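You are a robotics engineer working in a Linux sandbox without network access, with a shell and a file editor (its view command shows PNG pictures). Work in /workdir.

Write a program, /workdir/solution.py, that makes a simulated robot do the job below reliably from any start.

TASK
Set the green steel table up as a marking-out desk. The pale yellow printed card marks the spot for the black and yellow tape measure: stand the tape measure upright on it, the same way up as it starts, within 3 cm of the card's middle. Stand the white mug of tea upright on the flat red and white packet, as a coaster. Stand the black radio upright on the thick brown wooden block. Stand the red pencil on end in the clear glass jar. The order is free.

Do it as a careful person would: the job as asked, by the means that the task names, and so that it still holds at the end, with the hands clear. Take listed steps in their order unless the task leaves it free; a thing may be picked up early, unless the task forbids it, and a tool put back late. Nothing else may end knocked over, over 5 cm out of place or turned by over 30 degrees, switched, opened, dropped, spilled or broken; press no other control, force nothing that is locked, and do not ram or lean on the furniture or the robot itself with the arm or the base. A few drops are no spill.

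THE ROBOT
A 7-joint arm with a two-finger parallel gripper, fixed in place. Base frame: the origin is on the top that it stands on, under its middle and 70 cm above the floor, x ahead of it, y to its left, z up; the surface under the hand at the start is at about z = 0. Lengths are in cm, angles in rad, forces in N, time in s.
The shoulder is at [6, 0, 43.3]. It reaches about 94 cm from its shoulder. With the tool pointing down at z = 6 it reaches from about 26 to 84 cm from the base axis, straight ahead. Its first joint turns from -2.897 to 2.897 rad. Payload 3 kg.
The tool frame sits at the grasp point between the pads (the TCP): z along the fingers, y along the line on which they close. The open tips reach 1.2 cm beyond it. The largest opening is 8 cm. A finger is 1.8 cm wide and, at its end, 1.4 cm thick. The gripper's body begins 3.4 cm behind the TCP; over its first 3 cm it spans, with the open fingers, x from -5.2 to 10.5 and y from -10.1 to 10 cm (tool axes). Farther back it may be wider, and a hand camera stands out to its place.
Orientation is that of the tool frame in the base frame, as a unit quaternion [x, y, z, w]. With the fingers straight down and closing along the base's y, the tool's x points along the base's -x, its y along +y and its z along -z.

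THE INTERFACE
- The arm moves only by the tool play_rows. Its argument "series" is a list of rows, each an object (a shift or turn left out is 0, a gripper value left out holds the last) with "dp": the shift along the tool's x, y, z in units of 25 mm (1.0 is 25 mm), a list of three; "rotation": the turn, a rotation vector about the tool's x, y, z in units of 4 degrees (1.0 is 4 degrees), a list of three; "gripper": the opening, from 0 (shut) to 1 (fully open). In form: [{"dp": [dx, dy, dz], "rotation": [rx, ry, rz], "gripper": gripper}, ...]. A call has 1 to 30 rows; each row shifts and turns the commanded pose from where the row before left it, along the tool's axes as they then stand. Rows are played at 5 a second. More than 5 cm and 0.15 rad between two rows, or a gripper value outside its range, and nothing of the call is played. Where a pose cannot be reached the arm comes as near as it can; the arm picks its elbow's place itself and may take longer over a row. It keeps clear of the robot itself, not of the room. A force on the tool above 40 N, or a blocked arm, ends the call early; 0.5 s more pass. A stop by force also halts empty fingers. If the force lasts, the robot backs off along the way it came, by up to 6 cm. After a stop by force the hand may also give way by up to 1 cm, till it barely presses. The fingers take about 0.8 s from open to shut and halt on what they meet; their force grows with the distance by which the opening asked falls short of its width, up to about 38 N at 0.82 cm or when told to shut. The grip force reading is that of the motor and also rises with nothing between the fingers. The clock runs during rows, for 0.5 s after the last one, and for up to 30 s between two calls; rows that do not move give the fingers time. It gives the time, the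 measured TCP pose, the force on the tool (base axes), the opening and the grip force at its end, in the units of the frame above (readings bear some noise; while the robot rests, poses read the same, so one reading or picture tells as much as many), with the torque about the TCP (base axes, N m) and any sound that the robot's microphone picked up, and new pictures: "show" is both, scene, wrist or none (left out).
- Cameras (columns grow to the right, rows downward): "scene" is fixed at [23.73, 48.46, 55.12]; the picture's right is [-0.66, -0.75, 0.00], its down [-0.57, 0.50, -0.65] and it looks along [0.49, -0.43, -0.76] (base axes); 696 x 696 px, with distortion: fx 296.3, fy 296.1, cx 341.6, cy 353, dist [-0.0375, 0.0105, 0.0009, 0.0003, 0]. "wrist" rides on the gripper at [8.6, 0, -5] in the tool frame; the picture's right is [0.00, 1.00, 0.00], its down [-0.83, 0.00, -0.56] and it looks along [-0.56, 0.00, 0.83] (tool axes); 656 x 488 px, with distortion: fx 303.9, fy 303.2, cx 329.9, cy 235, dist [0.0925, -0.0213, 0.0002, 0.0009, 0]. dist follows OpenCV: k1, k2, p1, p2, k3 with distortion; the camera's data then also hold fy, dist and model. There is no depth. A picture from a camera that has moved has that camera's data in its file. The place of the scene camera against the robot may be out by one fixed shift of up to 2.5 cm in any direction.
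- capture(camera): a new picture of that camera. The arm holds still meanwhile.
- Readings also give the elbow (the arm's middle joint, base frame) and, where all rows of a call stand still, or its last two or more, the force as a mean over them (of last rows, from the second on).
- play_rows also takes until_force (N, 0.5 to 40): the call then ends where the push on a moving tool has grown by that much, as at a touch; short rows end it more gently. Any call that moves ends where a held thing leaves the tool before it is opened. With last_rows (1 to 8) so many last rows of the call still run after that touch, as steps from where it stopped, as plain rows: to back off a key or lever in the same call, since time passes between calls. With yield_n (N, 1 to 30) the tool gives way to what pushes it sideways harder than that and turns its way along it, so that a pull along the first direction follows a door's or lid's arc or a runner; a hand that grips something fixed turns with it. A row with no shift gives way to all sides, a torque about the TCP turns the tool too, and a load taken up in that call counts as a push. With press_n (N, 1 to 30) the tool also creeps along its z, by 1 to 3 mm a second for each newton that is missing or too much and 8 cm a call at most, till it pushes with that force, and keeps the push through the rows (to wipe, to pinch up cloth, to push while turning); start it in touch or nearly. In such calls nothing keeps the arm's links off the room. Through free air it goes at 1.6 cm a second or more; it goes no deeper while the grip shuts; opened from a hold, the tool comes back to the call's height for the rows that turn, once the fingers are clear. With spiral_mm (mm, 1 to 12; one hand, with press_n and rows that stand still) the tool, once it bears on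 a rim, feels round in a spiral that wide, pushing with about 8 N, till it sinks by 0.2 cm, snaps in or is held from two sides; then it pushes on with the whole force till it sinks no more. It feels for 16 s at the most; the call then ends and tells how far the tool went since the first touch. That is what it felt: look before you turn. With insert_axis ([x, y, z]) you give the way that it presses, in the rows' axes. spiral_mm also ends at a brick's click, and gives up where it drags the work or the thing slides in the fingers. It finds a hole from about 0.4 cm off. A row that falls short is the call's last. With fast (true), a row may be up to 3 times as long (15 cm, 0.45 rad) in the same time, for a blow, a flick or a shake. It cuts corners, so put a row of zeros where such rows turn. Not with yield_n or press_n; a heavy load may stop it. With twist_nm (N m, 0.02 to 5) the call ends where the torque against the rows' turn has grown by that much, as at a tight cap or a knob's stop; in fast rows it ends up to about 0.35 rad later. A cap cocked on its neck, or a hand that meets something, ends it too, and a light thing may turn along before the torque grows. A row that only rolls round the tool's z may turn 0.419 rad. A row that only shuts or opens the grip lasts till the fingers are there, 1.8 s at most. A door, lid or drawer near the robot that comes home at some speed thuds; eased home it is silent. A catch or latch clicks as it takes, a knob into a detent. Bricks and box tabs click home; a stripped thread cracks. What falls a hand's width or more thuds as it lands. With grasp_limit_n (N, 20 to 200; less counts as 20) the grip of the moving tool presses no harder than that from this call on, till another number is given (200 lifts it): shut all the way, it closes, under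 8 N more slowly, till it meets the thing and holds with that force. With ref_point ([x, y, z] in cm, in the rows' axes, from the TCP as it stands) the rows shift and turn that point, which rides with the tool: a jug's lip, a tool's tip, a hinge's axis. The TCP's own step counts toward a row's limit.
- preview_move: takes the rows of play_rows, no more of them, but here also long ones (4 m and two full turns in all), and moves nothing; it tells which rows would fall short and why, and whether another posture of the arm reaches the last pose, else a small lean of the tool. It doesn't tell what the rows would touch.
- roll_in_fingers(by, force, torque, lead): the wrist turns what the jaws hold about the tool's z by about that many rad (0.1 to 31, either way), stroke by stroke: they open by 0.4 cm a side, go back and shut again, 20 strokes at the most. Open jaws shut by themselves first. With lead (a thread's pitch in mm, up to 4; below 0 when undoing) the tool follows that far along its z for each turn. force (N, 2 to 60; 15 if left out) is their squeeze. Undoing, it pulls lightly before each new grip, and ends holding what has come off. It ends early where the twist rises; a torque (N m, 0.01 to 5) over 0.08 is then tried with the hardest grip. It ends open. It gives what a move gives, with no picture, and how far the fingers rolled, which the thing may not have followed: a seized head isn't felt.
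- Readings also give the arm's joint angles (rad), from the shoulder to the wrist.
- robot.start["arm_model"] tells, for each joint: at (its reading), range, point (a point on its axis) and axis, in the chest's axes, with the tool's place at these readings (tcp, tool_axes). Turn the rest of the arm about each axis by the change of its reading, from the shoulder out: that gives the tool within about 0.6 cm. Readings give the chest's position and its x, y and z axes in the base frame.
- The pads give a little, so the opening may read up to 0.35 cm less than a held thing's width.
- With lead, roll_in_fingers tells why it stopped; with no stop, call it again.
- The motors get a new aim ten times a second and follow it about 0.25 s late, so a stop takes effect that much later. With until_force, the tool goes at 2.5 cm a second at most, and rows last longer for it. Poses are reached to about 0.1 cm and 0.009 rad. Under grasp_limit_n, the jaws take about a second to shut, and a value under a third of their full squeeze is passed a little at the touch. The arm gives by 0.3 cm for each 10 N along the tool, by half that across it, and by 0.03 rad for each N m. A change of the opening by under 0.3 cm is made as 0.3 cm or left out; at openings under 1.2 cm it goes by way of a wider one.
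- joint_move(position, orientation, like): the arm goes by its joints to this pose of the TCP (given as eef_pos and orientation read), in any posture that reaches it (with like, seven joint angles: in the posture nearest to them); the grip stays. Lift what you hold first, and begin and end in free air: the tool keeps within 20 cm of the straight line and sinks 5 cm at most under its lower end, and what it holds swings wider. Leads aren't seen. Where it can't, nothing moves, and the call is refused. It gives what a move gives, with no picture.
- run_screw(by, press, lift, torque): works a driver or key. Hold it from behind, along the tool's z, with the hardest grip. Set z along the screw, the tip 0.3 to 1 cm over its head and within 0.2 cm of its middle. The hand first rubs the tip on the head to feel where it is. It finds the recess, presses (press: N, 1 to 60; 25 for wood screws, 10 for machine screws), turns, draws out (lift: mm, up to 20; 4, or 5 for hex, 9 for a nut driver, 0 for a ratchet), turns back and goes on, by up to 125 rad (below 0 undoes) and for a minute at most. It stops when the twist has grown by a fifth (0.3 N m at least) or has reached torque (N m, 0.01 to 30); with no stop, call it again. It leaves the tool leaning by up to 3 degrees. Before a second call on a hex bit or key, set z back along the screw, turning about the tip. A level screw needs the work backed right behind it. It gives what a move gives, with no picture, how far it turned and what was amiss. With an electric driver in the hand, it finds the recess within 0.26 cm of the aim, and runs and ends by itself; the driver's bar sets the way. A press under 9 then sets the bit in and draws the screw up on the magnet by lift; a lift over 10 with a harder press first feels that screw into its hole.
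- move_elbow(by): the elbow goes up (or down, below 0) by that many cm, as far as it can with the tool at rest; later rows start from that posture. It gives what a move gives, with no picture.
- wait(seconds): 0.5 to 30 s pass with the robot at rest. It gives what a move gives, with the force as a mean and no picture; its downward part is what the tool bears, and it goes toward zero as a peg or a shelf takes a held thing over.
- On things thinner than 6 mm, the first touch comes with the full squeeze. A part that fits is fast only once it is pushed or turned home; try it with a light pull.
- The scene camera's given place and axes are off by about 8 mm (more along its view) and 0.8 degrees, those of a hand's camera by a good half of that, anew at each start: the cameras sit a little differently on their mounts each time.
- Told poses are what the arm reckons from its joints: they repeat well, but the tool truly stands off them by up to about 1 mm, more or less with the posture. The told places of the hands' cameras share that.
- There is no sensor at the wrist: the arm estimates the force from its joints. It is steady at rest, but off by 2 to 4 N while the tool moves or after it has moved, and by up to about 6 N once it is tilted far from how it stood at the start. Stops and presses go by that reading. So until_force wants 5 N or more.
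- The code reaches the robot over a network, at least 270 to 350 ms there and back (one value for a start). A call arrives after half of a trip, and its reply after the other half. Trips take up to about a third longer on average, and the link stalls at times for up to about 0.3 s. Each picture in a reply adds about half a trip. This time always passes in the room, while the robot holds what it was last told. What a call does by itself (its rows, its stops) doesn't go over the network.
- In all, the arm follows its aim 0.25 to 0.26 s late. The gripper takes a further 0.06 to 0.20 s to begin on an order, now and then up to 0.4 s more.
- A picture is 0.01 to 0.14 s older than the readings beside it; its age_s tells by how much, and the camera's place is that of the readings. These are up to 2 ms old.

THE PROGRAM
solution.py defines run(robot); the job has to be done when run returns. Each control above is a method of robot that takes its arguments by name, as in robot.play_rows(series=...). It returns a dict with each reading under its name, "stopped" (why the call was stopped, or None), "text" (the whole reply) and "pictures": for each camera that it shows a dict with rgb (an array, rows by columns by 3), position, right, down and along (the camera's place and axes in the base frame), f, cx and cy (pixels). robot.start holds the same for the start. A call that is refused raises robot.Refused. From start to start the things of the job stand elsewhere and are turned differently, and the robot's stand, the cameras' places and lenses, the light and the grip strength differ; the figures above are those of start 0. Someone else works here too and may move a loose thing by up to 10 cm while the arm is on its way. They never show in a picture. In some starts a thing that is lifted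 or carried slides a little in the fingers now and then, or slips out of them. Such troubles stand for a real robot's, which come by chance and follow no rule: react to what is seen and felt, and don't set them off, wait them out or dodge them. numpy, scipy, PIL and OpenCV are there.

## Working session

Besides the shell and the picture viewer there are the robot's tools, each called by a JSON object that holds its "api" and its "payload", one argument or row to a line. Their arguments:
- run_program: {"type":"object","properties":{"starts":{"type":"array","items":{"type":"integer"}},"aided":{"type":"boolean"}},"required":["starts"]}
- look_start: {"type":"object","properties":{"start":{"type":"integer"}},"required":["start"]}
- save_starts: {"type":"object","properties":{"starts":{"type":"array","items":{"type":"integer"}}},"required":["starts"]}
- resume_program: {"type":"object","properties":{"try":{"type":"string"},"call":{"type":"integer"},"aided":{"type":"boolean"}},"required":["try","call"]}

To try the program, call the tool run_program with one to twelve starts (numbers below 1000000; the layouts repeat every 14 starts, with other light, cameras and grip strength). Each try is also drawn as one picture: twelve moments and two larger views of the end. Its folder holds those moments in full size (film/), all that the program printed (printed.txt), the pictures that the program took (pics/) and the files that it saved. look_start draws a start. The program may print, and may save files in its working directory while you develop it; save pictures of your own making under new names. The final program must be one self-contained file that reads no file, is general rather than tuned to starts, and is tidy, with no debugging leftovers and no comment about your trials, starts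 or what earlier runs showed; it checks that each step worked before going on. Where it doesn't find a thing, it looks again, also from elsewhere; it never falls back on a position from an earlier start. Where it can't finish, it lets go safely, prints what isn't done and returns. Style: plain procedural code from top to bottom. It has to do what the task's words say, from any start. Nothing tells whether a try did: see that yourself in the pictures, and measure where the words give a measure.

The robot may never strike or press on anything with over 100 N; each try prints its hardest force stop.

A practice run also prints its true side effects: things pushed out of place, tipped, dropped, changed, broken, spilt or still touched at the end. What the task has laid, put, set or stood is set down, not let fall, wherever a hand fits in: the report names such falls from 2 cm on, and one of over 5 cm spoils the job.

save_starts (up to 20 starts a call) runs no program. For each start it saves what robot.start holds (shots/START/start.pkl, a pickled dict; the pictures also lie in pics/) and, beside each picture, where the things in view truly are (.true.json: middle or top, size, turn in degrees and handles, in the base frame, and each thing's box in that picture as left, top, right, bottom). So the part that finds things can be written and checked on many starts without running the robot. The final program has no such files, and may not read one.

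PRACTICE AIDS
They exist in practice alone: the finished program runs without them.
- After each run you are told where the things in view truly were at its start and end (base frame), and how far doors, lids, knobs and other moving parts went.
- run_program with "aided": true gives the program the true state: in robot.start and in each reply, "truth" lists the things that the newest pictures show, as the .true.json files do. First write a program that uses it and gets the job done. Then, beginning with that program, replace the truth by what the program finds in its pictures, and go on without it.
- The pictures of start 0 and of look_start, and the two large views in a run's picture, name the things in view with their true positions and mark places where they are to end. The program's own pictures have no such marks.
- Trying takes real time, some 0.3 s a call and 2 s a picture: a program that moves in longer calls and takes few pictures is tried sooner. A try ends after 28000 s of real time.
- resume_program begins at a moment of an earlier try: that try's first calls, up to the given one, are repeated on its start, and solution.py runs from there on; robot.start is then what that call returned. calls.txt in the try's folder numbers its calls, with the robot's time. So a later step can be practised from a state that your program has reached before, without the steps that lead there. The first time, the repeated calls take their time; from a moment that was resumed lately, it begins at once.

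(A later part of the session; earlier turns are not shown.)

View /workdir/runs/053_start356/film.png

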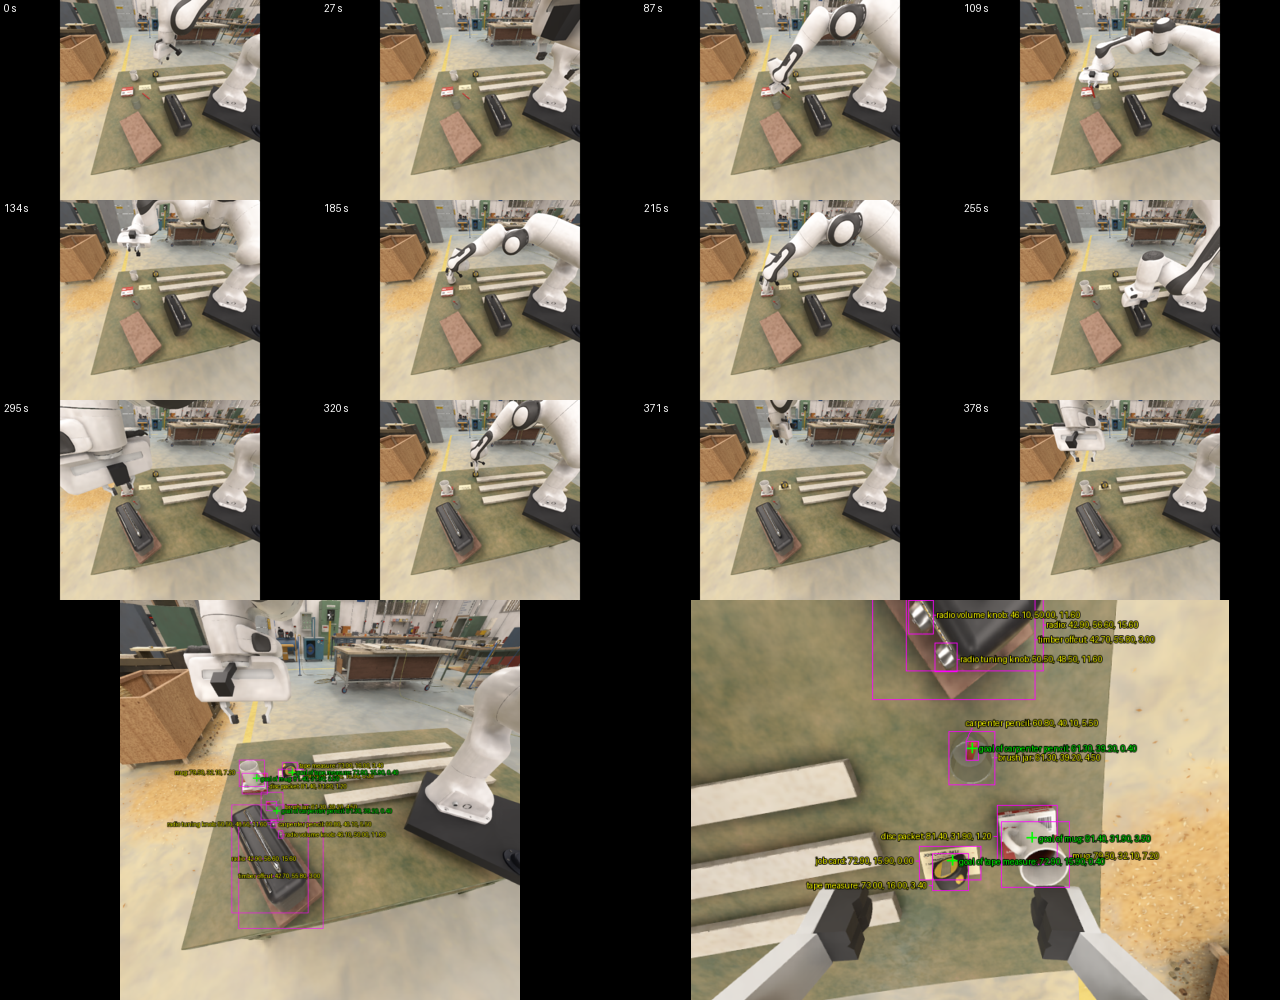

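{"api": "run_program", "payload": {
  "starts": [362,363,364,365,366,367,368,369,370,371,372,373]
}}

```text
start 362: the program ran to its end; ended at 456 s after 159 calls; force stops 0; side effects: none; picture: runs/054_start362/film.png
truly, at the start (base frame, cm): tape measure middle [21.9, -62.7, 3.3], turned 0.0 degrees; job card middle [25.3, -38.1, 0.0], turned 64.0 degrees; mug middle [44.3, -63.2, 4.8], turned -38.0 degrees; disc packet middle [44.6, -45.4, 1.3], turned 41.0 degrees; radio middle [29.0, 9.3, 9.6], turned -178.0 degrees; timber offcut middle [67.0, 12.7, 3.0], turned -38.0 degrees; carpenter pencil middle [46.2, -15.7, 0.4], turned 177.0 degrees; brush jar top [67.1, -27.8, 0.4], turned 115.0 degrees; brush jar middle [67.1, -27.8, 4.5], turned 115.0 degrees
truly, at the end (base frame, cm): tape measure middle [25.3, -38.0, 3.4], turned 4.0 degrees; job card middle [25.3, -38.1, 0.0], turned 64.0 degrees; mug middle [46.1, -45.9, 7.2], turned -23.0 degrees; disc packet middle [44.6, -45.4, 1.2], turned 41.0 degrees; radio middle [67.3, 12.5, 15.6], turned 142.0 degrees; timber offcut middle [67.0, 12.7, 3.0], turned -38.0 degrees; carpenter pencil middle [67.0, -28.2, 5.9], turned 90.0 degrees; brush jar top [67.1, -27.8, 0.4], turned 115.0 degrees; brush jar middle [67.1, -27.8, 4.5], turned 115.0 degrees
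truly, parts that move: radio volume knob turns from 0 (shut) to 270 (open) degrees: 0 at the start, 0 to 0 on the way, 0 at the end; radio tuning knob turns from 0 (shut) to 270 (open) degrees: 0 at the start, 0 to 0 on the way, 0 at the end

start 363: the program ran to its end; ended at 349 s after 123 calls; force stops 0; side effects: none; picture: runs/054_start363/film.png
truly, at the start (base frame, cm): tape measure middle [41.8, -64.8, 3.3], turned 0.0 degrees; job card middle [43.3, -54.8, 0.0], turned -62.0 degrees; mug middle [62.9, -62.5, 4.8], turned 155.0 degrees; disc packet middle [64.0, -43.1, 1.3], turned 23.0 degrees; radio middle [35.3, -6.3, 9.6], turned -4.0 degrees; timber offcut middle [71.7, 4.8, 3.0], turned 170.0 degrees; carpenter pencil middle [69.4, -29.8, 0.4], turned 34.0 degrees; brush jar top [47.4, -20.6, 0.4], turned 114.0 degrees; brush jar middle [47.4, -20.6, 4.5], turned 114.0 degrees; radio volume knob middle [40.1, -11.8, 5.6], turned to 0.0 degrees (shut 0.0, open 270.0); radio tuning knob middle [44.8, -12.1, 5.6], turned to 0.0 degrees (shut 0.0, open 270.0)
truly, at the end (base frame, cm): tape measure middle [43.4, -54.7, 3.4], turned -2.0 degrees; job card middle [43.3, -54.8, 0.0], turned -62.0 degrees; mug middle [62.2, -42.9, 7.2], turned 170.0 degrees; disc packet middle [64.0, -43.1, 1.2], turned 23.0 degrees; radio middle [70.5, 6.1, 15.6], turned -11.0 degrees; timber offcut middle [71.7, 4.8, 3.0], turned 170.0 degrees; carpenter pencil middle [47.6, -21.2, 5.9], turned -69.0 degrees; brush jar top [47.4, -20.6, 0.4], turned 114.0 degrees; brush jar middle [47.4, -20.6, 4.5], turned 114.0 degrees
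truly, parts that move: radio volume knob turns from 0 (shut) to 270 (open) degrees: 0 at the start, 0 to 0 on the way, 0 at the end; radio tuning knob turns from 0 (shut) to 270 (open) degrees: 0 at the start, 0 to 0 on the way, 0 at the end

start 364: the program ran to its end; ended at 395 s after 141 calls; force stops 0; side effects: none; picture: runs/054_start364/film.png
truly, at the start (base frame, cm): tape measure middle [36.1, -13.2, 3.3], turned -45.0 degrees; job card middle [38.6, 11.3, 0.0], turned -102.0 degrees; mug middle [46.8, -5.3, 4.8], turned 98.0 degrees; disc packet middle [57.6, 7.4, 1.3], turned 50.0 degrees; radio middle [64.3, 43.2, 9.6], turned -45.0 degrees; timber offcut middle [86.1, 19.7, 3.0], turned -45.0 degrees; carpenter pencil middle [49.1, 18.6, 0.4], turned 153.0 degrees; brush jar top [66.4, 16.5, 0.4], turned 6.0 degrees; radio volume knob middle [64.4, 35.8, 5.6], turned to 0.0 degrees (shut 0.0, open 270.0); radio tuning knob middle [67.7, 32.5, 5.6], turned to 0.0 degrees (shut 0.0, open 270.0); brush jar middle [66.4, 16.5, 4.5], turned 6.0 degrees
truly, at the end (base frame, cm): tape measure middle [38.7, 11.4, 3.4], turned 3.0 degrees; job card middle [38.6, 11.3, 0.0], turned -102.0 degrees; mug middle [56.6, 9.2, 7.2], turned 125.0 degrees; disc packet middle [57.6, 7.4, 1.2], turned 50.0 degrees; radio middle [87.3, 19.6, 15.6], turned -48.0 degrees; timber offcut middle [86.1, 19.7, 3.0], turned -45.0 degrees; carpenter pencil middle [66.7, 16.3, 5.9], turned -32.0 degrees; brush jar top [66.4, 16.5, 0.4], turned 6.0 degrees; radio volume knob middle [87.0, 12.3, 11.6], turned to 0.0 degrees (shut 0.0, open 270.0); brush jar middle [66.4, 16.5, 4.5], turned 6.0 degrees; radio tuning knob middle [90.1, 8.8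, 11.6], turned to 0.0 degrees (shut 0.0, open 270.0)
truly, parts that move: radio volume knob turns from 0 (shut) to 270 (open) degrees: 0 at the start, 0 to 0 on the way, 0 at the end; radio tuning knob turns from 0 (shut) to 270 (open) degrees: 0 at the start, 0 to 0 on the way, 0 at the end

start 365: the program ran to its end; ended at 351 s after 128 calls; force stops 0; side effects: none; picture: runs/054_start365/film.png
truly, at the start (base frame, cm): tape measure middle [32.1, -64.9, 3.3], turned 0.0 degrees; job card middle [51.3, -39.7, 0.0], turned 2.0 degrees; mug middle [62.7, -58.4, 4.8], turned 34.0 degrees; disc packet middle [44.7, -27.4, 1.3], turned 177.0 degrees; radio middle [36.6, 10.7, 9.6], turned -65.0 degrees; timber offcut middle [62.8, -3.1, 3.0], turned 81.0 degrees; carpenter pencil middle [25.8, -28.3, 0.4], turned -14.0 degrees; brush jar top [35.0, -13.2, 0.4], turned 62.0 degrees
truly, at the end (base frame, cm): tape measure middle [51.4, -39.8, 3.4], turned 32.0 degrees; job card middle [51.3, -39.7, 0.0], turned 2.0 degrees; mug middle [45.4, -25.8, 7.2], turned 58.0 degrees; disc packet middle [44.7, -27.4, 1.2], turned 177.0 degrees; radio middle [63.4, -3.2, 15.6], turned -100.0 degrees; timber offcut middle [62.8, -3.1, 3.0], turned 81.0 degrees; carpenter pencil middle [35.1, -13.4, 5.9], turned -57.0 degrees; brush jar top [35.0, -13.2, 0.4], turned 62.0 degrees; radio tuning knob middle [56.7, -12.1, 11.6], turned to 0.0 degrees (shut 0.0, open 270.0); radio volume knob middle [57.5, -7.5, 11.6], turned to 0.0 degrees (shut 0.0, open 270.0); brush jar middle [35.0, -13.2, 4.5], turned 62.0 degrees
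truly, parts that move: radio tuning knob turns from 0 (shut) to 270 (open) degrees: 0 at the start, 0 to 0 on the way, 0 at the end; radio volume knob turns from 0 (shut) to 270 (open) degrees: 0 at the start, 0 to 0 on the way, 0 at the end

start 366: the program ran to its end; ended at 354 s after 134 calls; force stops 0; side effects: none; picture: runs/054_start366/film.png
truly, at the start (base frame, cm): tape measure middle [90.4, -3.7, 3.3], turned 45.0 degrees; job card middle [74.0, 11.5, 0.0], turned -9.0 degrees; mug middle [86.6, 2.8, 4.8], turned -139.0 degrees; disc packet middle [79.8, 30.5, 1.3], turned 150.0 degrees; radio middle [25.2, 28.0, 9.6], turned 123.0 degrees; timber offcut middle [48.1, 60.2, 3.0], turned 96.0 degrees; carpenter pencil middle [62.7, 34.3, 0.4], turned 88.0 degrees; brush jar top [64.7, 45.9, 0.4], turned -133.0 degrees; brush jar middle [64.7, 45.9, 4.5], turned -133.0 degrees
truly, at the end (base frame, cm): tape measure middle [74.1, 11.9, 3.4], turned 27.0 degrees; job card middle [74.0, 11.5, 0.0], turned -9.0 degrees; mug middle [78.8, 29.0, 7.2], turned -116.0 degrees; disc packet middle [79.8, 30.5, 1.2], turned 150.0 degrees; radio middle [47.6, 60.4, 15.6], turned 96.0 degrees; timber offcut middle [48.1, 60.2, 3.0], turned 96.0 degrees; carpenter pencil middle [64.5, 46.2, 5.9], turned -58.0 degrees; brush jar top [64.7, 45.9, 0.4], turned -133.0 degrees; brush jar middle [64.7, 45.9, 4.5], turned -133.0 degrees; radio volume knob middle [52.2, 66.2, 11.6], turned to 0.0 degrees (shut 0.0, open 270.0); radio tuning knob middle [51.7, 70.8, 11.6], turned to 0.0 degrees (shut 0.0, open 270.0)
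truly, parts that move: radio volume knob turns from 0 (shut) to 270 (open) degrees: 0 at the start, 0 to 0 on the way, 0 at the end; radio tuning knob turns from 0 (shut) to 270 (open) degrees: 0 at the start, 0 to 0 on the way, 0 at the end

start 367: the program ran to its end; ended at 354 s after 130 calls; force stops 0; side effects: none; picture: runs/054_start367/film.png
truly, at the start (base frame, cm): tape measure middle [84.1, -10.9, 3.3], turned 45.0 degrees; job card middle [67.3, 8.3, 0.0], turned 53.0 degrees; mug middle [86.2, 9.4, 4.8], turned -49.0 degrees; disc packet middle [72.3, 30.9, 1.3], turned -155.0 degrees; radio middle [22.7, 23.7, 9.6], turned -98.0 degrees; timber offcut middle [39.5, 57.8, 3.0], turned -14.0 degrees; carpenter pencil middle [55.2, 17.5, 0.4], turned 92.0 degrees; brush jar top [55.6, 35.3, 0.4], turned -29.0 degrees; brush jar middle [55.6, 35.3, 4.5], turned -29.0 degrees
truly, at the end (base frame, cm): tape measure middle [67.3, 8.5, 3.4], turned 53.0 degrees; job card middle [67.3, 8.3, 0.0], turned 53.0 degrees; mug middle [73.6, 29.6, 7.2], turned -37.0 degrees; disc packet middle [72.4, 30.9, 1.2], turned -155.0 degrees; radio middle [39.7, 58.0, 15.6], turned -14.0 degrees; timber offcut middle [39.5, 57.8, 3.0], turned -14.0 degrees; carpenter pencil middle [55.6, 35.1, 5.9], turned -92.0 degrees; brush jar top [55.6, 35.3, 0.4], turned -29.0 degrees; radio tuning knob middle [48.0, 50.6, 11.6], turned to 0.0 degrees (shut 0.0, open 270.0); brush jar middle [55.6, 35.3, 4.5], turned -29.0 degrees; radio volume knob middle [43.4, 51.8, 11.6], turned to 0.0 degrees (shut 0.0, open 270.0)
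truly, parts that move: radio tuning knob turns from 0 (shut) to 270 (open) degrees: 0 at the start, 0 to 0 on the way, 0 at the end; radio volume knob turns from 0 (shut) to 270 (open) degrees: 0 at the start, 0 to 0 on the way, 0 at the end

start 368: the program ran to its end; ended at 430 s after 163 calls; force stops 0; side effects: none; picture: runs/054_start368/film.png
truly, at the start (base frame, cm): tape measure middle [54.4, -58.4, 3.3], turned 0.0 degrees; job card middle [47.7, -41.0, 0.0], turned -91.0 degrees; mug middle [75.3, -59.6, 4.8], turned 124.0 degrees; disc packet middle [62.5, -38.2, 1.3], turned -86.0 degrees; radio middle [41.9, 12.1, 9.6], turned -174.0 degrees; timber offcut middle [74.1, -5.2, 3.0], turned 105.0 degrees; carpenter pencil middle [39.2, -19.7, 0.4], turned 80.0 degrees; brush jar top [57.6, -15.2, 0.4], turned 83.0 degrees; brush jar middle [57.6, -15.2, 4.5], turned 83.0 degrees
truly, at the end (base frame, cm): tape measure middle [47.8, -41.1, 3.4], turned -1.0 degrees; job card middle [47.7, -41.0, 0.0], turned -91.0 degrees; mug middle [62.3, -36.5, 7.2], turned 118.0 degrees; disc packet middle [62.5, -38.2, 1.2], turned -86.0 degrees; radio middle [73.8, -5.4, 15.6], turned 106.0 degrees; timber offcut middle [74.1, -5.2, 3.0], turned 105.0 degrees; carpenter pencil middle [57.5, -15.0, 5.9], turned 114.0 degrees; brush jar top [57.6, -15.2, 0.4], turned 83.0 degrees; brush jar middle [57.6, -15.2, 4.5], turned 83.0 degrees; radio tuning knob middle [76.0, 5.5, 11.6], turned to 159.9 degrees (shut 0.0, open 270.0)
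truly, parts that move: radio volume knob turns from 0 (shut) to 270 (open) degrees: 0 at the start, 0 to 0 on the way, 0 at the end; radio tuning knob turns from 0 (shut) to 270 (open) degrees: 159.9 at the start, 159.9 to 159.9 on the way, 159.9 at the end

start 369: the program ran to its end; ended at 359 s after 128 calls; force stops 0; side effects: none; picture: runs/054_start369/film.png
truly, at the start (base frame, cm): tape measure middle [47.2, 16.6, 3.3], turned 0.0 degrees; job card middle [27.0, 30.7, 0.0], turned 92.0 degrees; mug middle [31.8, 10.3, 4.8], turned 14.0 degrees; disc packet middle [43.8, 37.6, 1.3], turned -118.0 degrees; radio middle [15.0, 75.9, 9.6], turned 0.0 degrees; timber offcut middle [47.0, 74.7, 3.0], turned 0.0 degrees; carpenter pencil middle [25.6, 43.9, 0.4], turned 165.0 degrees; brush jar top [38.5, 54.9, 0.4], turned 178.0 degrees; brush jar middle [38.5, 54.9, 4.5], turned 178.0 degrees; radio volume knob middle [20.2, 70.8, 5.6], turned to 0.0 degrees (shut 0.0, open 270.0); radio tuning knob middle [24.9, 70.8, 5.6], turned to 0.0 degrees (shut 0.0, open 270.0)
truly, at the end (base frame, cm): tape measure middle [27.1, 30.7, 3.4], turned 31.0 degrees; job card middle [27.0, 30.7, 0.0], turned 91.0 degrees; mug middle [45.6, 38.2, 7.2], turned 15.0 degrees; disc packet middle [43.8, 37.6, 1.2], turned -118.0 degrees; radio middle [47.3, 73.9, 15.6], turned -1.0 degrees; timber offcut middle [47.0, 74.7, 3.0], turned 0.0 degrees; carpenter pencil middle [38.5, 54.1, 5.9], turned -88.0 degrees; brush jar top [38.5, 54.9, 0.4], turned 178.0 degrees; brush jar middle [38.5, 54.9, 4.5], turned 178.0 degrees; radio volume knob middle [52.5, 68.8, 11.6], turned to 0.0 degrees (shut 0.0, open 270.0); radio tuning knob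 middle [57.1, 68.7, 11.6], turned to 0.0 degrees (shut 0.0, open 270.0)
truly, parts that move: radio volume knob turns from 0 (shut) to 270 (open) degrees: 0 at the start, 0 to 0 on the way, 0 at the end; radio tuning knob turns from 0 (shut) to 270 (open) degrees: 0 at the start, 0 to 0 on the way, 0 at the end

start 370: the program ran to its end; ended at 345 s after 130 calls; force stops 0; side effects: none; picture: runs/054_start370/film.png
truly, at the start (base frame, cm): tape measure middle [76.3, -8.0, 3.3], turned 45.0 degrees; job card middle [72.9, 15.9, 0.0], turned 43.0 degrees; mug middle [90.6, 11.7, 4.8], turned 172.0 degrees; disc packet middle [81.4, 31.9, 1.3], turned 45.0 degrees; radio middle [30.1, 32.9, 9.6], turned -41.0 degrees; timber offcut middle [42.7, 55.9, 3.0], turned -19.0 degrees; carpenter pencil middle [63.1, 25.7, 0.4], turned 168.0 degrees; long timber middle [26.7, -21.4, 1.3], turned 46.0 degrees; long timber middle [38.0, -32.7, 1.3], turned 46.0 degrees; radio tuning knob middle [34.2, 22.5, 5.6], turned to 0.0 degrees (shut 0.0, open 270.0); long timber middle [15.3, -10.1, 1.3], turned 46.0 degrees
truly, at the end (base frame, cm): tape measure middle [73.0, 16.0, 3.4], turned 58.0 degrees; job card middle [72.9, 15.9, 0.0], turned 43.0 degrees; mug middle [79.5, 31.7, 7.2], turned -164.0 degrees; disc packet middle [81.4, 31.9, 1.2], turned 45.0 degrees; radio middle [43.0, 56.7, 15.6], turned -20.0 degrees; timber offcut middle [42.7, 55.8, 3.0], turned -19.0 degrees; carpenter pencil middle [61.2, 39.1, 5.9], turned -60.0 degrees; brush jar top [61.3, 39.2, 0.4], turned -66.0 degrees; radio tuning knob middle [50.5, 48.5, 11.6], turned to 0.0 degrees (shut 0.0, open 270.0); radio volume knob middle [46.1, 50.1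, 11.6], turned to 0.0 degrees (shut 0.0, open 270.0); brush jar middle [61.3, 39.2, 4.5], turned -66.0 degrees
truly, parts that move: radio tuning knob turns from 0 (shut) to 270 (open) degrees: 0 at the start, 0 to 0 on the way, 0 at the end; radio volume knob turns from 0 (shut) to 270 (open) degrees: 0 at the start, 0 to 0 on the way, 0 at the end

start 371: the program ran to its end; ended at 410 s after 149 calls; force stops 0; side effects: none; picture: runs/054_start371/film.png
truly, at the start (base frame, cm): tape measure middle [15.0, -26.5, 3.3], turned -45.0 degrees; job card middle [61.1, -15.1, 0.0], turned 168.0 degrees; mug middle [33.6, -37.8, 4.8], turned 117.0 degrees; disc packet middle [45.1, -24.2, 1.3], turned 77.0 degrees; radio middle [60.0, 32.4, 9.6], turned 129.0 degrees; timber offcut middle [88.2, 7.7, 3.0], turned -45.0 degrees; carpenter pencil middle [53.6, 15.7, 0.4], turned -101.0 degrees; brush jar top [62.6, 9.4, 0.4], turned -108.0 degrees; brush jar middle [62.6, 9.4, 4.5], turned -108.0 degrees
truly, at the end (base frame, cm): tape measure middle [60.9, -15.1, 3.4], turned -12.0 degrees; job card middle [61.1, -15.1, 0.0], turned 168.0 degrees; mug middle [43.3, -23.5, 7.2], turned 152.0 degrees; disc packet middle [45.1, -24.2, 1.2], turned 77.0 degrees; radio middle [88.5, 6.5, 15.6], turned 131.0 degrees; timber offcut middle [88.2, 7.7, 3.0], turned -45.0 degrees; carpenter pencil middle [62.4, 9.1, 5.9], turned 47.0 degrees; brush jar top [62.6, 9.4, 0.4], turned -108.0 degrees; brush jar middle [62.6, 9.4, 4.5], turned -108.0 degrees

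start 372: the program ran to its end; ended at 346 s after 127 calls; force stops 0; side effects: none; picture: runs/054_start372/film.png
truly, at the start (base frame, cm): tape measure middle [43.5, -46.8, 3.3], turned 0.0 degrees; job card middle [46.4, -33.1, 0.0], turned 154.0 degrees; mug middle [44.4, -57.1, 4.8], turned -3.0 degrees; disc packet middle [66.6, -54.9, 1.3], turned -130.0 degrees; radio middle [40.0, 7.6, 9.6], turned -41.0 degrees; timber offcut middle [69.6, 7.0, 3.0], turned 112.0 degrees; carpenter pencil middle [62.3, -35.7, 0.4], turned 45.0 degrees; brush jar top [56.2, -18.1, 0.4], turned -65.0 degrees
truly, at the end (base frame, cm): tape measure middle [46.4, -33.2, 3.4], turned 5.0 degrees; job card middle [46.4, -33.1, 0.0], turned 154.0 degrees; mug middle [68.1, -54.2, 7.2], turned 19.0 degrees; disc packet middle [66.6, -54.9, 1.2], turned -130.0 degrees; radio middle [70.2, 7.7, 15.6], turned -69.0 degrees; timber offcut middle [69.6, 7.0, 3.0], turned 112.0 degrees; carpenter pencil middle [56.3, -18.5, 5.9], turned -81.0 degrees; brush jar top [56.2, -18.1, 0.4], turned -65.0 degrees; radio volume knob middle [67.2, 1.0, 11.6], turned to 0.0 degrees (shut 0.0, open 270.0); radio tuning knob middle [68.9, -3.4, 11.6], turned to 0.0 degrees (shut 0.0, open 270.0); brush jar middle [56.2, -18.1, 4.5], turned -65.0 degrees
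truly, parts that move: radio tuning knob turns from 0 (shut) to 270 (open) degrees: 0 at the start, 0 to 0 on the way, 0 at the end; radio volume knob turns from 0 (shut) to 270 (open) degrees: 0 at the start, 0 to 0 on the way, 0 at the end

start 373: the program ran to its end; ended at 324 s after 118 calls; force stops 0; side effects: none; picture: runs/054_start373/film.png
truly, at the start (base frame, cm): tape measure middle [47.5, -58.7, 3.3], turned 0.0 degrees; job card middle [48.0, -51.8, 0.0], turned 0.0 degrees; mug middle [62.2, -63.9, 4.8], turned -144.0 degrees; disc packet middle [73.2, -48.3, 1.3], turned -47.0 degrees; radio middle [40.6, 1.4, 9.6], turned -79.0 degrees; timber offcut middle [69.5, -15.7, 3.0], turned -74.0 degrees; carpenter pencil middle [46.5, -42.2, 0.4], turned 173.0 degrees; brush jar top [51.6, -25.2, 0.4], turned 55.0 degrees; radio tuning knob middle [37.5, -9.3, 5.6], turned to 0.0 degrees (shut 0.0, open 270.0); radio volume knob middle [36.6, -4.7, 5.6], turned to 0.0 degrees (shut 0.0, open 270.0); brush jar middle [51.6, -25.2, 4.5], turned 55.0 degrees
truly, at the end (base frame, cm): tape measure middle [48.0, -51.8, 3.4], turned 0.0 degrees; job card middle [48.0, -51.8, 0.0], turned 0.0 degrees; mug middle [71.9, -49.3, 7.2], turned -136.0 degrees; disc packet middle [73.2, -48.3, 1.2], turned -47.0 degrees; radio middle [70.0, -15.7, 15.6], turned -75.0 degrees; timber offcut middle [69.5, -15.7, 3.0], turned -74.0 degrees; carpenter pencil middle [51.7, -25.0, 5.9], turned 63.0 degrees; brush jar top [51.6, -25.2, 0.4], turned 55.0 degrees; radio volume knob middle [66.4, -22.0, 11.6], turned to 0.0 degrees (shut 0.0, open 270.0); radio tuning knob middle [67.7, -26.5, 11.6], turned to 0.0 degrees (shut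 0.0, open 270.0); brush jar middle [51.6, -25.2, 4.5], turned 55.0 degrees
truly, parts that move: radio tuning knob turns from 0 (shut) to 270 (open) degrees: 0 at the start, 0 to 0 on the way, 0 at the end; radio volume knob turns from 0 (shut) to 270 (open) degrees: 0 at the start, 0 to 0 on the way, 0 at the end
```

```bash
cd /workdir && sed -n 420,800p solution.py
```

```text
    return score / total * (1.3 if faint else 1.0), sight


def candidates(name, views, things, bottom, within=None, count=4):
    """The places on the table where the colours seen from above best match the thing's footprint."""
    heights = np.linspace(*np.percentile(BODY[name][:, 2], (0, 100)), 11)[[1, 5, 8]] + bottom
    filled, seen = 0.0, 1e-3
    for view in views:
        free = unhidden(view, name, things, bottom)
        shown = np.array([from_above(view, free, z, 2) for z in heights])
        layers = [from_above(view, np.where(free > 0, likeness(view, name), 1), z, 2) for z in heights]
        weight = shown.mean(0) ** 3 * np.minimum(sharpness(view, 2), 6)
        filled, seen = filled + weight * np.where(shown > 0.5, layers, 1).min(0), seen + weight
    filled = (filled / (seen + 0.3)).astype(np.float32)
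    middle, scores = 36, []
    yaws = np.arange(1 if name in ("mug", "jar") else 18) * np.pi / 18
    for yaw in yaws:
        corners = apply(turn(z=yaw), BODY[name])[:, 1::-1] / (2 * CELL) + middle
        inside = np.zeros((2 * middle + 1,) * 2, np.float32)
        cv2.fillConvexPoly(inside, cv2.convexHull(np.round(corners * 8).astype(np.int32)), 1, shift=3)
        around = cv2.dilate(inside, np.ones((9, 9))) - cv2.dilate(inside, np.ones((3, 3)))
        inside = cv2.erode(inside, np.ones((1, 1) if name == "pencil" else (3, 3)))
        scores.append(cv2.filter2D(filled, -1, inside / inside.sum() - 0.7 * around / around.sum()))
    best, poses = np.max(scores, 0) * table_cells(11 if name in ("radio", "block") else 3), []
    if within:
        places = cell_places(2 * np.moveaxis(np.indices(best.shape), 0, 2))
        best *= np.linalg.norm(places - things[name][:2, 3], axis=2) < within
    while len(poses) < count and best.max() > 0.3:
        i, j = np.unravel_index(best.argmax(), best.shape)
        poses.append(shift(*cell_places((2 * i, 2 * j)), bottom) @ turn(z=yaws[np.argmax([s[i, j] for s in scores])]))
        cv2.circle(best, (int(j), int(i)), 8, 0, -1)
    return poses


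# ---------------------------------------------------------------------------
# Keeping track of things
# ---------------------------------------------------------------------------

THINGS = {}
SURE = set()
FACING = {}
TIMBER = 2.8

# The packet's red band looks much like the pencil, and the end of a plank like the card.
STRICT = {"pencil": 0.8, "card": 1.15}


def evidence(view, free, image, points):
    """An image's values at points of the room, and zero where they are out of sight."""
    pixels, depth = project(projection(view), points)
    return pixel_values(image, pixels) * pixel_values(free, pixels) * (depth > 2)


def settle(name, pose, views):
    """Notes a thing's place, the mug turned to where its handle is seen and the pencil with its bare tip at +x."""
    if name in ("mug", "pencil"):
        count = 120 if name == "mug" else 2
        turned = np.array([pose @ turn(z=2 * np.pi * k / count) for k in range(count)])
        score = 0.6 * FACING.get(name, np.zeros(count))
        for view in views:
            free = unhidden(view, name, THINGS, pose[2, 3])
            if name == "pencil":
                pale = np.clip(view["colour"] @ np.float32([1, 1, 0]) - 0.25, 0, 0.3) * (likeness(view, name) < -0.9)
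                tips = apply(turned, lattice((5.6, 5.9, 6.2), (-0.15, 0.15), (0.4,)))
                score += evidence(view, free, pale, tips).sum(1)
            else:
                paint(free, projection(view), apply(pose, BODY["mug"]), 0, 1)
                handle = apply(turned, np.vstack([MUG_HANDLE + (0, side, 0) for side in (-0.45, 0.45)]))
                beyond = apply(turned, (MUG_HANDLE - (4, 0, 5.4)) * 1.6 + (4, 0, 5.4))
                seen = (evidence(view, free, likeness(view, name), handle).sum(1)
                        - evidence(view, free, np.maximum(likeness(view, name), 0), beyond).sum(1))
                score += sum(np.roll(seen, k) * (3 - abs(k)) for k in range(-2, 3))
        pose, FACING[name] = turned[np.argmax(score)], np.roll(score, -np.argmax(score))
    THINGS[name] = pose
    SURE.add(name)


def level_under(name, pose, things):
    """The height of what lies under the thing's middle."""
    spot = np.array([pose[0, 3], pose[1, 3], 1.0])
    return max([TOP[other] for other in ("block", "packet") if name in TARGET and other in things
                and solid_distance(spot, SOLIDS[other], things[other]) < 0], default=0.0)


def standing_pencil(views):
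    """The pencil's pose if the hand camera shows red all the way up from the jar's bottom, else None."""
    grid = lattice(*[np.linspace(-4.2, 4.2, 15)] * 2, (0,))
    lows, highs = (apply(raised(THINGS["jar"], z), grid[np.linalg.norm(grid, axis=1) < size])
                   for size, z in ((2.7, 0.4), (4.5, 11.2)))
    lows, highs = np.repeat(lows, len(highs), 0), np.tile(highs, (len(lows), 1))
    points = lows[:, None] + np.linspace(0.1, 0.95, 9)[:, None] * (highs - lows)[:, None]
    scores = [evidence(view, unhidden(view, "pencil", THINGS, 0.0), np.maximum(likeness(view, "pencil"), 0),
                       points).mean(1) for view in views]
    if not any(view["camera"] == "wrist" and score.max() > 0.85 for view, score in zip(views, scores)):
        return None
    best = np.argmax(sum(scores))
    way = (highs[best] - lows[best]) / np.linalg.norm(highs[best] - lows[best])
    axis = np.cross((1, 0, 0), way)
    return shift(*lows[best] + 5.5 * way) @ turn(*axis / np.linalg.norm(axis) * np.arccos(way[0])) @ shift(z=-0.4)


def is_standing(name):
    return name == "pencil" and abs(THINGS[name][2, 0]) > 0.7


def locate(name, views, within=None, least=0.62):
    """Seeks the thing all over the table, or within that distance of its last place; true if it is found."""
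    pose = standing_pencil(views) if name == "pencil" and "jar" in THINGS else None
    if pose is not None:
        THINGS[name] = pose
        SURE.update((name, "jar"))
        return True
    for level in (0.0, TOP["packet"], TOP["block"]) if name in TARGET else (0.0,):
        fits = [fit(name, pose, views, THINGS) for pose in candidates(name, views, THINGS, level, within)
                if level_under(name, pose, THINGS) == level and not (name in FAINT and is_taken(name, pose))]
        fits = [(agreed * sight / (sight + 0.5), pose) for pose, agreed, sight in fits
                if agreed > max(least, STRICT.get(name, 0.0)) and sight > 0.55]
        if fits:
            pose = max(fits, key=lambda found: found[0])[1]
            if name not in THINGS or not near(pose, THINGS[name], 1.0, 0.2):
                FACING.pop(name, None)
            settle(name, pose, views)
            return True
    return False


def track(name, views, closely=True):
    """Checks the thing against new views, seeks it nearby if they disagree, and notes whether its place is sure."""
    if name == "jar" and in_place("pencil"):
        name = "pencil"
    if name not in THINGS or is_standing(name):
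        if closely:
            SURE.discard(name)
            locate(name, views)
        return
    pose, agreed, sight = fit(name, THINGS[name], views, THINGS)
    if sight < (0.25 if closely else 0.6):
        return
    stays = near(pose, THINGS[name], 1.0, 0.2)
    if not closely and any(in_place(job) for job in TARGET if name in (job, TARGET[job])):
        # Stacked things blur into each other from afar: such a view only confirms them, or calls for a closer one.
        (SURE.add if stays and agreed > 0.52 else SURE.discard)(name)
        return
    # To the fixed camera the jar's wall may look more like its base than the base itself does.
    trusted = [view for view in views if name != "jar" or view["camera"] == "wrist"]
    if not (stays and agreed > (0.9 if closely else 0.7)) and locate(name, trusted, 18.0, max(0.62, agreed + 0.08)):
        return
    if agreed > 0.52:
        SURE.add(name)
        if closely or not stays:
            settle(name, pose, views)
    elif agreed < 0.27 or closely and name != "jar":
        SURE.discard(name)


def moved(before, slack):
    """The things that are now seen farther than the slack from where they were."""
    return {name for name in THINGS if name not in before or not near(before[name], THINGS[name], slack, slack / 5)}


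def in_place(name):
    """Whether the thing, where it was last seen, stands well on its target."""
    if name not in THINGS or TARGET[name] not in THINGS:
        return False
    local = np.linalg.inv(THINGS[TARGET[name]]) @ THINGS[name]
    if name == "pencil":
        return is_standing(name) and np.linalg.norm(local[:3, 3] - (0, 0, 5.7)) < 3.2
    if abs(local[2, 3] - TOP[TARGET[name]]) > 0.5:
        return False
    if name == "radio":
        return (np.abs(apply(local, lattice((-11, 11), (-3.3, 3.3), (0,)))[:, :2]) < (14, 7)).all()
    return np.linalg.norm(local[:2, 3]) < 2.2


def map_clutter(views):
    """Notes how far each cell of the map is from the loose timber that lies on the table."""
    pale, seen = 0.0, 1e-3
    for view in views:
        free = unhidden(view, None, THINGS, -1.0)
        weight = from_above(view, free, TIMBER - 0.5, 2) * sharpness(view, 2) ** 2
        pale = pale + weight * from_above(view, (view["colour"][..., 0] > 0.24).astype(np.float32), TIMBER - 0.5, 2)
        seen = seen + weight
    pale = ((pale > 0.5 * seen) & (table_cells(-3) > 0)).astype(np.uint8)
    timber = pale & cv2.dilate(cv2.morphologyEx(pale, cv2.MORPH_OPEN, np.ones((7, 7))), np.ones((7, 7)))
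    TABLE["clutter"] = 2 * CELL * cv2.distanceTransform(1 - timber, cv2.DIST_L2, 5)


def is_taken(name, pose):
    """Whether timber or another thing stands where the card or the jar seems to be."""
    allowed = ("pencil", "card", "tape" if name == "card" else "jar")
    return room_distance(raised(pose, 1.0)[:3, 3], THINGS, allowed) < 2.3


def clutter_distance(points):
    cells = np.round((points[..., :2] - CORNER) / (2 * CELL)).astype(int).clip(0, np.array(TABLE["clutter"].shape) - 1)
    return np.hypot(TABLE["clutter"][cells[..., 0], cells[..., 1]], np.maximum(points[..., 2] - TIMBER, 0))


# ---------------------------------------------------------------------------
# The arm's kinematics and its room to move
# ---------------------------------------------------------------------------

ARM = {}

# Each thing's bulk in its own frame: (round, middle, half size).
SOLIDS = {
    "card": [(False, (0, 0, 0.05), (6.35, 3.8, 0.05))],
    "packet": [(False, (0, 0, 1.25), (5.5, 5.5, 1.25))],
    "block": [(False, (0, 0, 3), (14, 7, 3))],
    "jar": [(True, (0, 0, 4.5), (3.5, 3.5, 4.5))],
    "pencil": [(False, (0, 0, 0.4), (5.5, 0.65, 0.4))],
    "tape": [(False, (0, 0, 2.2), (3.6, 1.7, 2.2)), (False, (0, 0, 5.5), (2.4, 1.7, 1.2))],
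    "mug": [(True, (0, 0, 4.75), (4.0, 4.0, 4.75)), (False, (5.8, 0, 5.3), (1.8, 0.8, 3.2))],
    "radio": [(False, (0, 0, 7.9), (13, 4.4, 7.9)), (False, (0, 0, 17.4), (9.6, 0.7, 1.7)),
              (False, (0, 0, 5.6), (12, 6, 1.5))],
}
STAND = [(False, (-2.5, 3.5, 5), (18, 18.5, 5.3)), (True, (6, 0, 25), (9, 9, 25)),
         (True, (-16, 16.5, 50), (5, 5, 50))]

PALM = np.vstack([
    lattice((-2.2, 0, 2.2), np.linspace(-10.1, 10.1, 9), (-3.4,)),
    lattice((-3.2, 3.2), np.linspace(-10.1, 10.1, 7), (-6.5, -10)),
    lattice((-5.2,), (-3, 0, 3), (-3.4, -6.5, -10)),
    lattice((5.5, 8, 10.5), (-2.6, 0, 2.6), (-3.4,)),
    lattice((7, 11), (-2.6, 2.6), (-6.5,)),
])


def finger_points(gap):
    half = np.vstack([lattice((-0.9, 0.9), (gap / 2, gap / 2 + 1.4), (1.2, -0.6)),
                      lattice((-1, 1), (gap / 2 + 0.6, gap / 2 + 2.6), (-2.4,))])
    return np.vstack([half, half * (1, -1, 1)])


def solid_points(name):
    """Points over the outside of a thing, in its own frame."""
    points = []
    for is_round, middle, half in SOLIDS[name]:
        steps = [np.linspace(-h, h, int(np.ceil(h / 1.6)) + 1) for h in half]
        if is_round:
            part = np.vstack([ring(half[0], z, 12) for z in steps[2]])
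        else:
            part = lattice(*steps)
            part = part[(np.abs(part) > np.array(half) - 1e-6).any(1)]
        points.append(part + middle)
    return np.vstack(points)


SURFACE = {name: solid_points(name) for name in SOLIDS}


def feet(name):
    return SURFACE[name][SURFACE[name][:, 2] < 5]


def solid_distance(points, solids, pose):
    local = (points - pose[:3, 3]) @ pose[:3, :3]
    nearest = np.full(points.shape[:-1], 50.0)
    for is_round, middle, half in solids:
        out = np.abs(local - middle)
        if is_round:
            out = np.stack([np.hypot(out[..., 0], out[..., 1]) - half[0], out[..., 2] - half[2]], -1)
        else:
            out = out - half
        nearest = np.minimum(nearest, np.linalg.norm(np.maximum(out, 0), axis=-1) + np.minimum(out.max(-1), 0))
    return nearest


def room_distance(points, things, skip=()):
    """How far points are from the stand, the clutter on the table and the things."""
    nearest = np.minimum(solid_distance(points, STAND, np.eye(4)), clutter_distance(points))
    for name, pose in things.items():
        if name not in skip:
            nearest = np.minimum(nearest, solid_distance(points, SOLIDS[name], pose))
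    return nearest


def load_arm(start):
    model = start["arm_model"]
    chest = np.eye(4)
    chest[:3, :3] = np.array(start["chest axes"], float).T
    chest[:3, 3] = start["chest position"]
    tool = np.eye(4)
    tool[:3, :3] = Rotation.from_matrix(np.array(model["tool_axes"], float).T).as_matrix()
    tool[:3, 3] = model["tcp"]
    axes = np.array(model["axis"], float) @ chest[:3, :3].T
    axes /= np.linalg.norm(axes, axis=1, keepdims=True)
    ARM.update(at=np.array(model["at"], float), range=np.array(model["range"], float), axes=axes,
               points=apply(chest, model["point"]), tool=chest @ tool,
               cross=np.array([np.cross(np.eye(3), axis) for axis in axes]))
    ARM["shoulder"] = ARM["points"][1]
    upper, fore = ARM["points"][3] - ARM["shoulder"], ARM["points"][4] - ARM["points"][3]
    ARM["span"] = np.linalg.norm(upper) + np.linalg.norm(fore)


def forward(joints):
    """Tool poses, joint points and joint axes for rows of joint angles."""
    count = len(joints)
    link = np.tile(np.eye(4), (count, 1, 1))
    points, axes = np.empty((count, 7, 3)), np.empty((count, 7, 3))
    for i in range(7):
        axes[:, i] = link[:, :3, :3] @ ARM["axes"][i]
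        points[:, i] = link[:, :3, :3] @ ARM["points"][i] + link[:, :3, 3]
        angle, cross = (joints[:, i] - ARM["at"][i])[:, None, None], ARM["cross"][i]
        step = np.tile(np.eye(4), (count, 1, 1))
        step[:, :3, :3] += np.sin(angle) * cross + (1 - np.cos(angle)) * (cross @ cross)
        step[:, :3, 3] = ARM["points"][i] - step[:, :3, :3] @ ARM["points"][i]
        link = link @ step
    return link @ ARM["tool"], points, axes


def azimuth(poses):
    return np.arctan2(poses[..., 1, 3] - ARM["shoulder"][1], poses[..., 0, 3] - ARM["shoulder"][0])


def radius(poses):
    return np.linalg.norm(poses[..., :2, 3] - ARM["shoulder"][:2], axis=-1)


def inverse(poses, joints=None, rounds=40):
    """Joint angles, with the elbow up, for tool poses; and whether they reach them."""
    low, high = ARM["range"][:, 0] + 0.04, ARM["range"][:, 1] - 0.04
    low[3] = 0.5
    if joints is None:
        middle = ARM["range"][6].mean()
        joints = np.tile([0, 0.5, 0, 1.8, 0, 0.9, 0], (len(poses), 1))
        joints[:, 0] = azimuth(poses)
        joints[:, 6] = middle + wrap(azimuth(poses) - heading(poses, 1) + np.pi / 2 - middle)
    for step in range(rounds + 1):
        joints = np.clip(joints, low, high)
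        tool, points, axes = forward(joints)
        spin = np.einsum("nij,nj->ni", tool[:, :3, :3], rotation_between(tool, poses))
        error = np.hstack([poses[:, :3, 3] - tool[:, :3, 3], 25 * spin])
        if step == rounds:
            return joints, np.linalg.norm(error, axis=1) < 0.12
        jacobian = np.concatenate([np.cross(axes, tool[:, None, :3, 3] - points), 25 * axes], 2)
        pull = np.zeros_like(joints)
        if step < rounds - 5:
            pull[:, 2], pull[:, 4] = -0.3 * joints[:, 2], -0.03 * joints[:, 4]
        error -= np.einsum("nij,ni->nj", jacobian, pull)
        normal = np.swapaxes(jacobian, 1, 2) @ jacobian + 0.6 * np.eye(6)
        change = pull + (jacobian @ np.linalg.solve(normal, error[..., None]))[..., 0]
        joints = joints + change / np.maximum(1, np.abs(change).max(1, keepdims=True) / 0.35)


def arm_balls(joints):
    """Middles and radii of balls that cover the wrist and the forearm."""
    tool, points, axes = forward(joints)
    tcp, along, elbow, wrist = tool[:, :3, 3], tool[:, :3, 2], points[:, 3], points[:, 4]
    middles = [tcp - 13 * along, tcp - 19 * along, tcp - 25 * along, (tcp - 21 * along + wrist) / 2, wrist,
               wrist + 8 * axes[:, 5], wrist + 7 * axes[:, 5] - 9 * axes[:, 4],
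               wrist + 4 * axes[:, 5] - 18 * axes[:, 4], wrist - 27 * axes[:, 4], elbow]
    return np.stack(middles, 1), np.array([5.2, 5.5, 5.5, 6, 6, 6, 5.5, 6.5, 7, 9])


def strain(joints):
    """A cost that grows toward the joints' limits and toward a stretched arm."""
    margin = np.minimum(joints - ARM["range"][:, 0], ARM["range"][:, 1] - joints)
    return (12 * (np.maximum(0.45 - margin, 0) ** 2).sum(1) + 6 * np.maximum(1.1 - joints[:, 3], 0) ** 2
            + 0.1 * joints[:, 4] ** 2)


def clearance(poses, joints, things, name, grasps=None, target=None):
    """The least room round the hand and the arm, and round the held thing if grasps are given."""
    others = {key: pose for key, pose in things.items() if key not in (name, "card")}
    palm, (middles, radii) = apply(poses, PALM), arm_balls(joints)
    middles, radii = middles[:, :-2], radii[:-2] + 0.5
    rooms = [room_distance(palm, others), palm[..., 2], room_distance(middles, others) - radii, middles[..., 2] - radii,
             room_distance(apply(poses, finger_points(OPENING[name])), others) + 0.4]
    if grasps is not None:
        # A thing that stands close by something may stay that close while it leaves.
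        held, resting = apply(poses @ np.linalg.inv(grasps), SURFACE[name]), apply(things[name], SURFACE[name])
        leaving = np.maximum(1 - np.linalg.norm((held - resting)[..., :2], axis=-1) / 4, 0)
        allowance = np.maximum(1.5 - room_distance(resting, others, (target,)), 0)
        rooms.append(room_distance(held, others, (target,)) + leaving * allowance)
    elif name in things:
        rooms += [3 * solid_distance(palm, SOLIDS[name], things[name]) - 1,
                  solid_distance(middles, SOLIDS[name], things[name]) - radii]
    return np.hstack(rooms).min(1)
```

```bash
cd /workdir && ls runs/054_start362/pics | head -8; cat runs/054_start362/pics/$(ls runs/054_start362/pics | grep wrist.json | sed -n 12p); echo; for d in runs/053_start* runs/054_start*; do echo -n "$(cat $d/printed.txt | wc -c)"; done; echo; grep -n "def look\b" -A22 solution.py; grep -n "^def find\b" -A28 solution.py
```

```text
000_scene.json
000_scene.png
000_wrist.json
000_wrist.png
004_scene.json
004_scene.png
004_wrist.json
004_wrist.png
{"position": [67.11, -22.5, 30.08], "right": [-1.0, -0.003, 0.0034], "down": [-0.0046, 0.6347, -0.7727], "along": [0.0001, -0.7727, -0.6347], "f": 303.9, "cx": 329.9, "cy": 235.0, "fy": 303.2, "dist": [0.0925, -0.0213, 0.0002, 0.0009, 0], "model": "radial", "age_s": 0.038}
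000000000000000000000000
1235:def look(robot, focus, show="both", held=None):
1236-    """Takes pictures and follows all things in them, the one in focus closely; gives the views."""
1237-    views = take_views(robot, show)
1238-    for name in [name for name in THINGS if name not in (focus, held)]:
1239-        track(name, views, closely=False)
1240-    if focus:
1241-        track(focus, views)
1242-    return views
1243-
1244-
1245-def sight_from(tool, name, things):
1246-    """The share of the thing's outline that the hand camera would show with the tool at this pose."""
1247-    last = NOW["view"]
1248-    view = dict(last, pose=tool @ np.linalg.inv(last["tool"]) @ last["pose"])
1249-    points, _ = outline(projection(view), apply(things[name], BODY[name]))
1250-    free = unhidden(view, name, things, things[name][2, 3])
1251-    return evidence(view, free, free, points[None]).sum() / 64 if len(points) else 0.0
1252-
1253-
1254-def lookouts(name, place, count):
1255-    """Poses high over the table from which the hand camera would see the thing at that place, from different sides."""
1256-    poses = np.array([shift(*place[:2, 3]) @ turn(z=azimuth(place) + yaw) @ shift(-back) @ DOWN @ turn(y=0.2)
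1257-                      for yaw, back in product(degrees(-120, 120, 30), (3, 20))])
1275:def find(robot, name):
1276-    """Makes sure where a thing is: looks at its last place from several sides, then all over the table."""
1277-    last = THINGS.get(name, shift(55))
1278-    spots = [shift(*spot) for spot in lattice(np.arange(5, 100, 27), np.arange(-81, 82, 27), (0,))
1279-             if on_table(spot, -8) and 22 < radius(shift(*spot)) < 98]
1280-    spots.sort(key=lambda spot: np.linalg.norm(spot[:2, 3] - last[:2, 3]))
1281-    views = []
1282-    for place, count in [(last, 3)] * (name in THINGS) + [(spot, 1) for spot in spots]:
1283-        for pose in lookouts(name, place, count) if name not in SURE else ():
1284-            if name not in SURE and rise(robot) and jump(robot, pose):
1285-                views = views[-3:] + look(robot, name, "wrist" if views else "both")
1286-                if name not in SURE:
1287-                    locate(name, views)
1288-    return name in SURE
1289-
1290-
1291-def survey(robot):
1292-    """Sweeps the hand camera over the table, corrects the cameras' mounts, and finds the things and the clutter."""
1293-    TABLE.update(wrist=GREEN_PAINT, scene=GREEN_PAINT, clutter=np.full((1, 1), 50.0),
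1294-                 outline=NOW["tool"][:2, 3] + ring(18, 0, 8)[:, :2])
1295-    MOUNT[:] = 0.0
1296-    views = []
1297-    for camera in ("wrist", "scene"):
1298-        views.append(read_view(camera, robot.start))
1299-        outline_table(views)
1300-    NOW["view"] = views[0]
1301-    go(robot, [raised(NOW["aim"], max(0.0, STATION_HEIGHT - NOW["aim"][2, 3]))], gap=8.0)
1302-    bearings = [shift(*ARM["shoulder"][:2]) @ turn(z=angle) for angle in degrees(-72, 96, 24)]
1303-    for count in range(len(bearings)):
```

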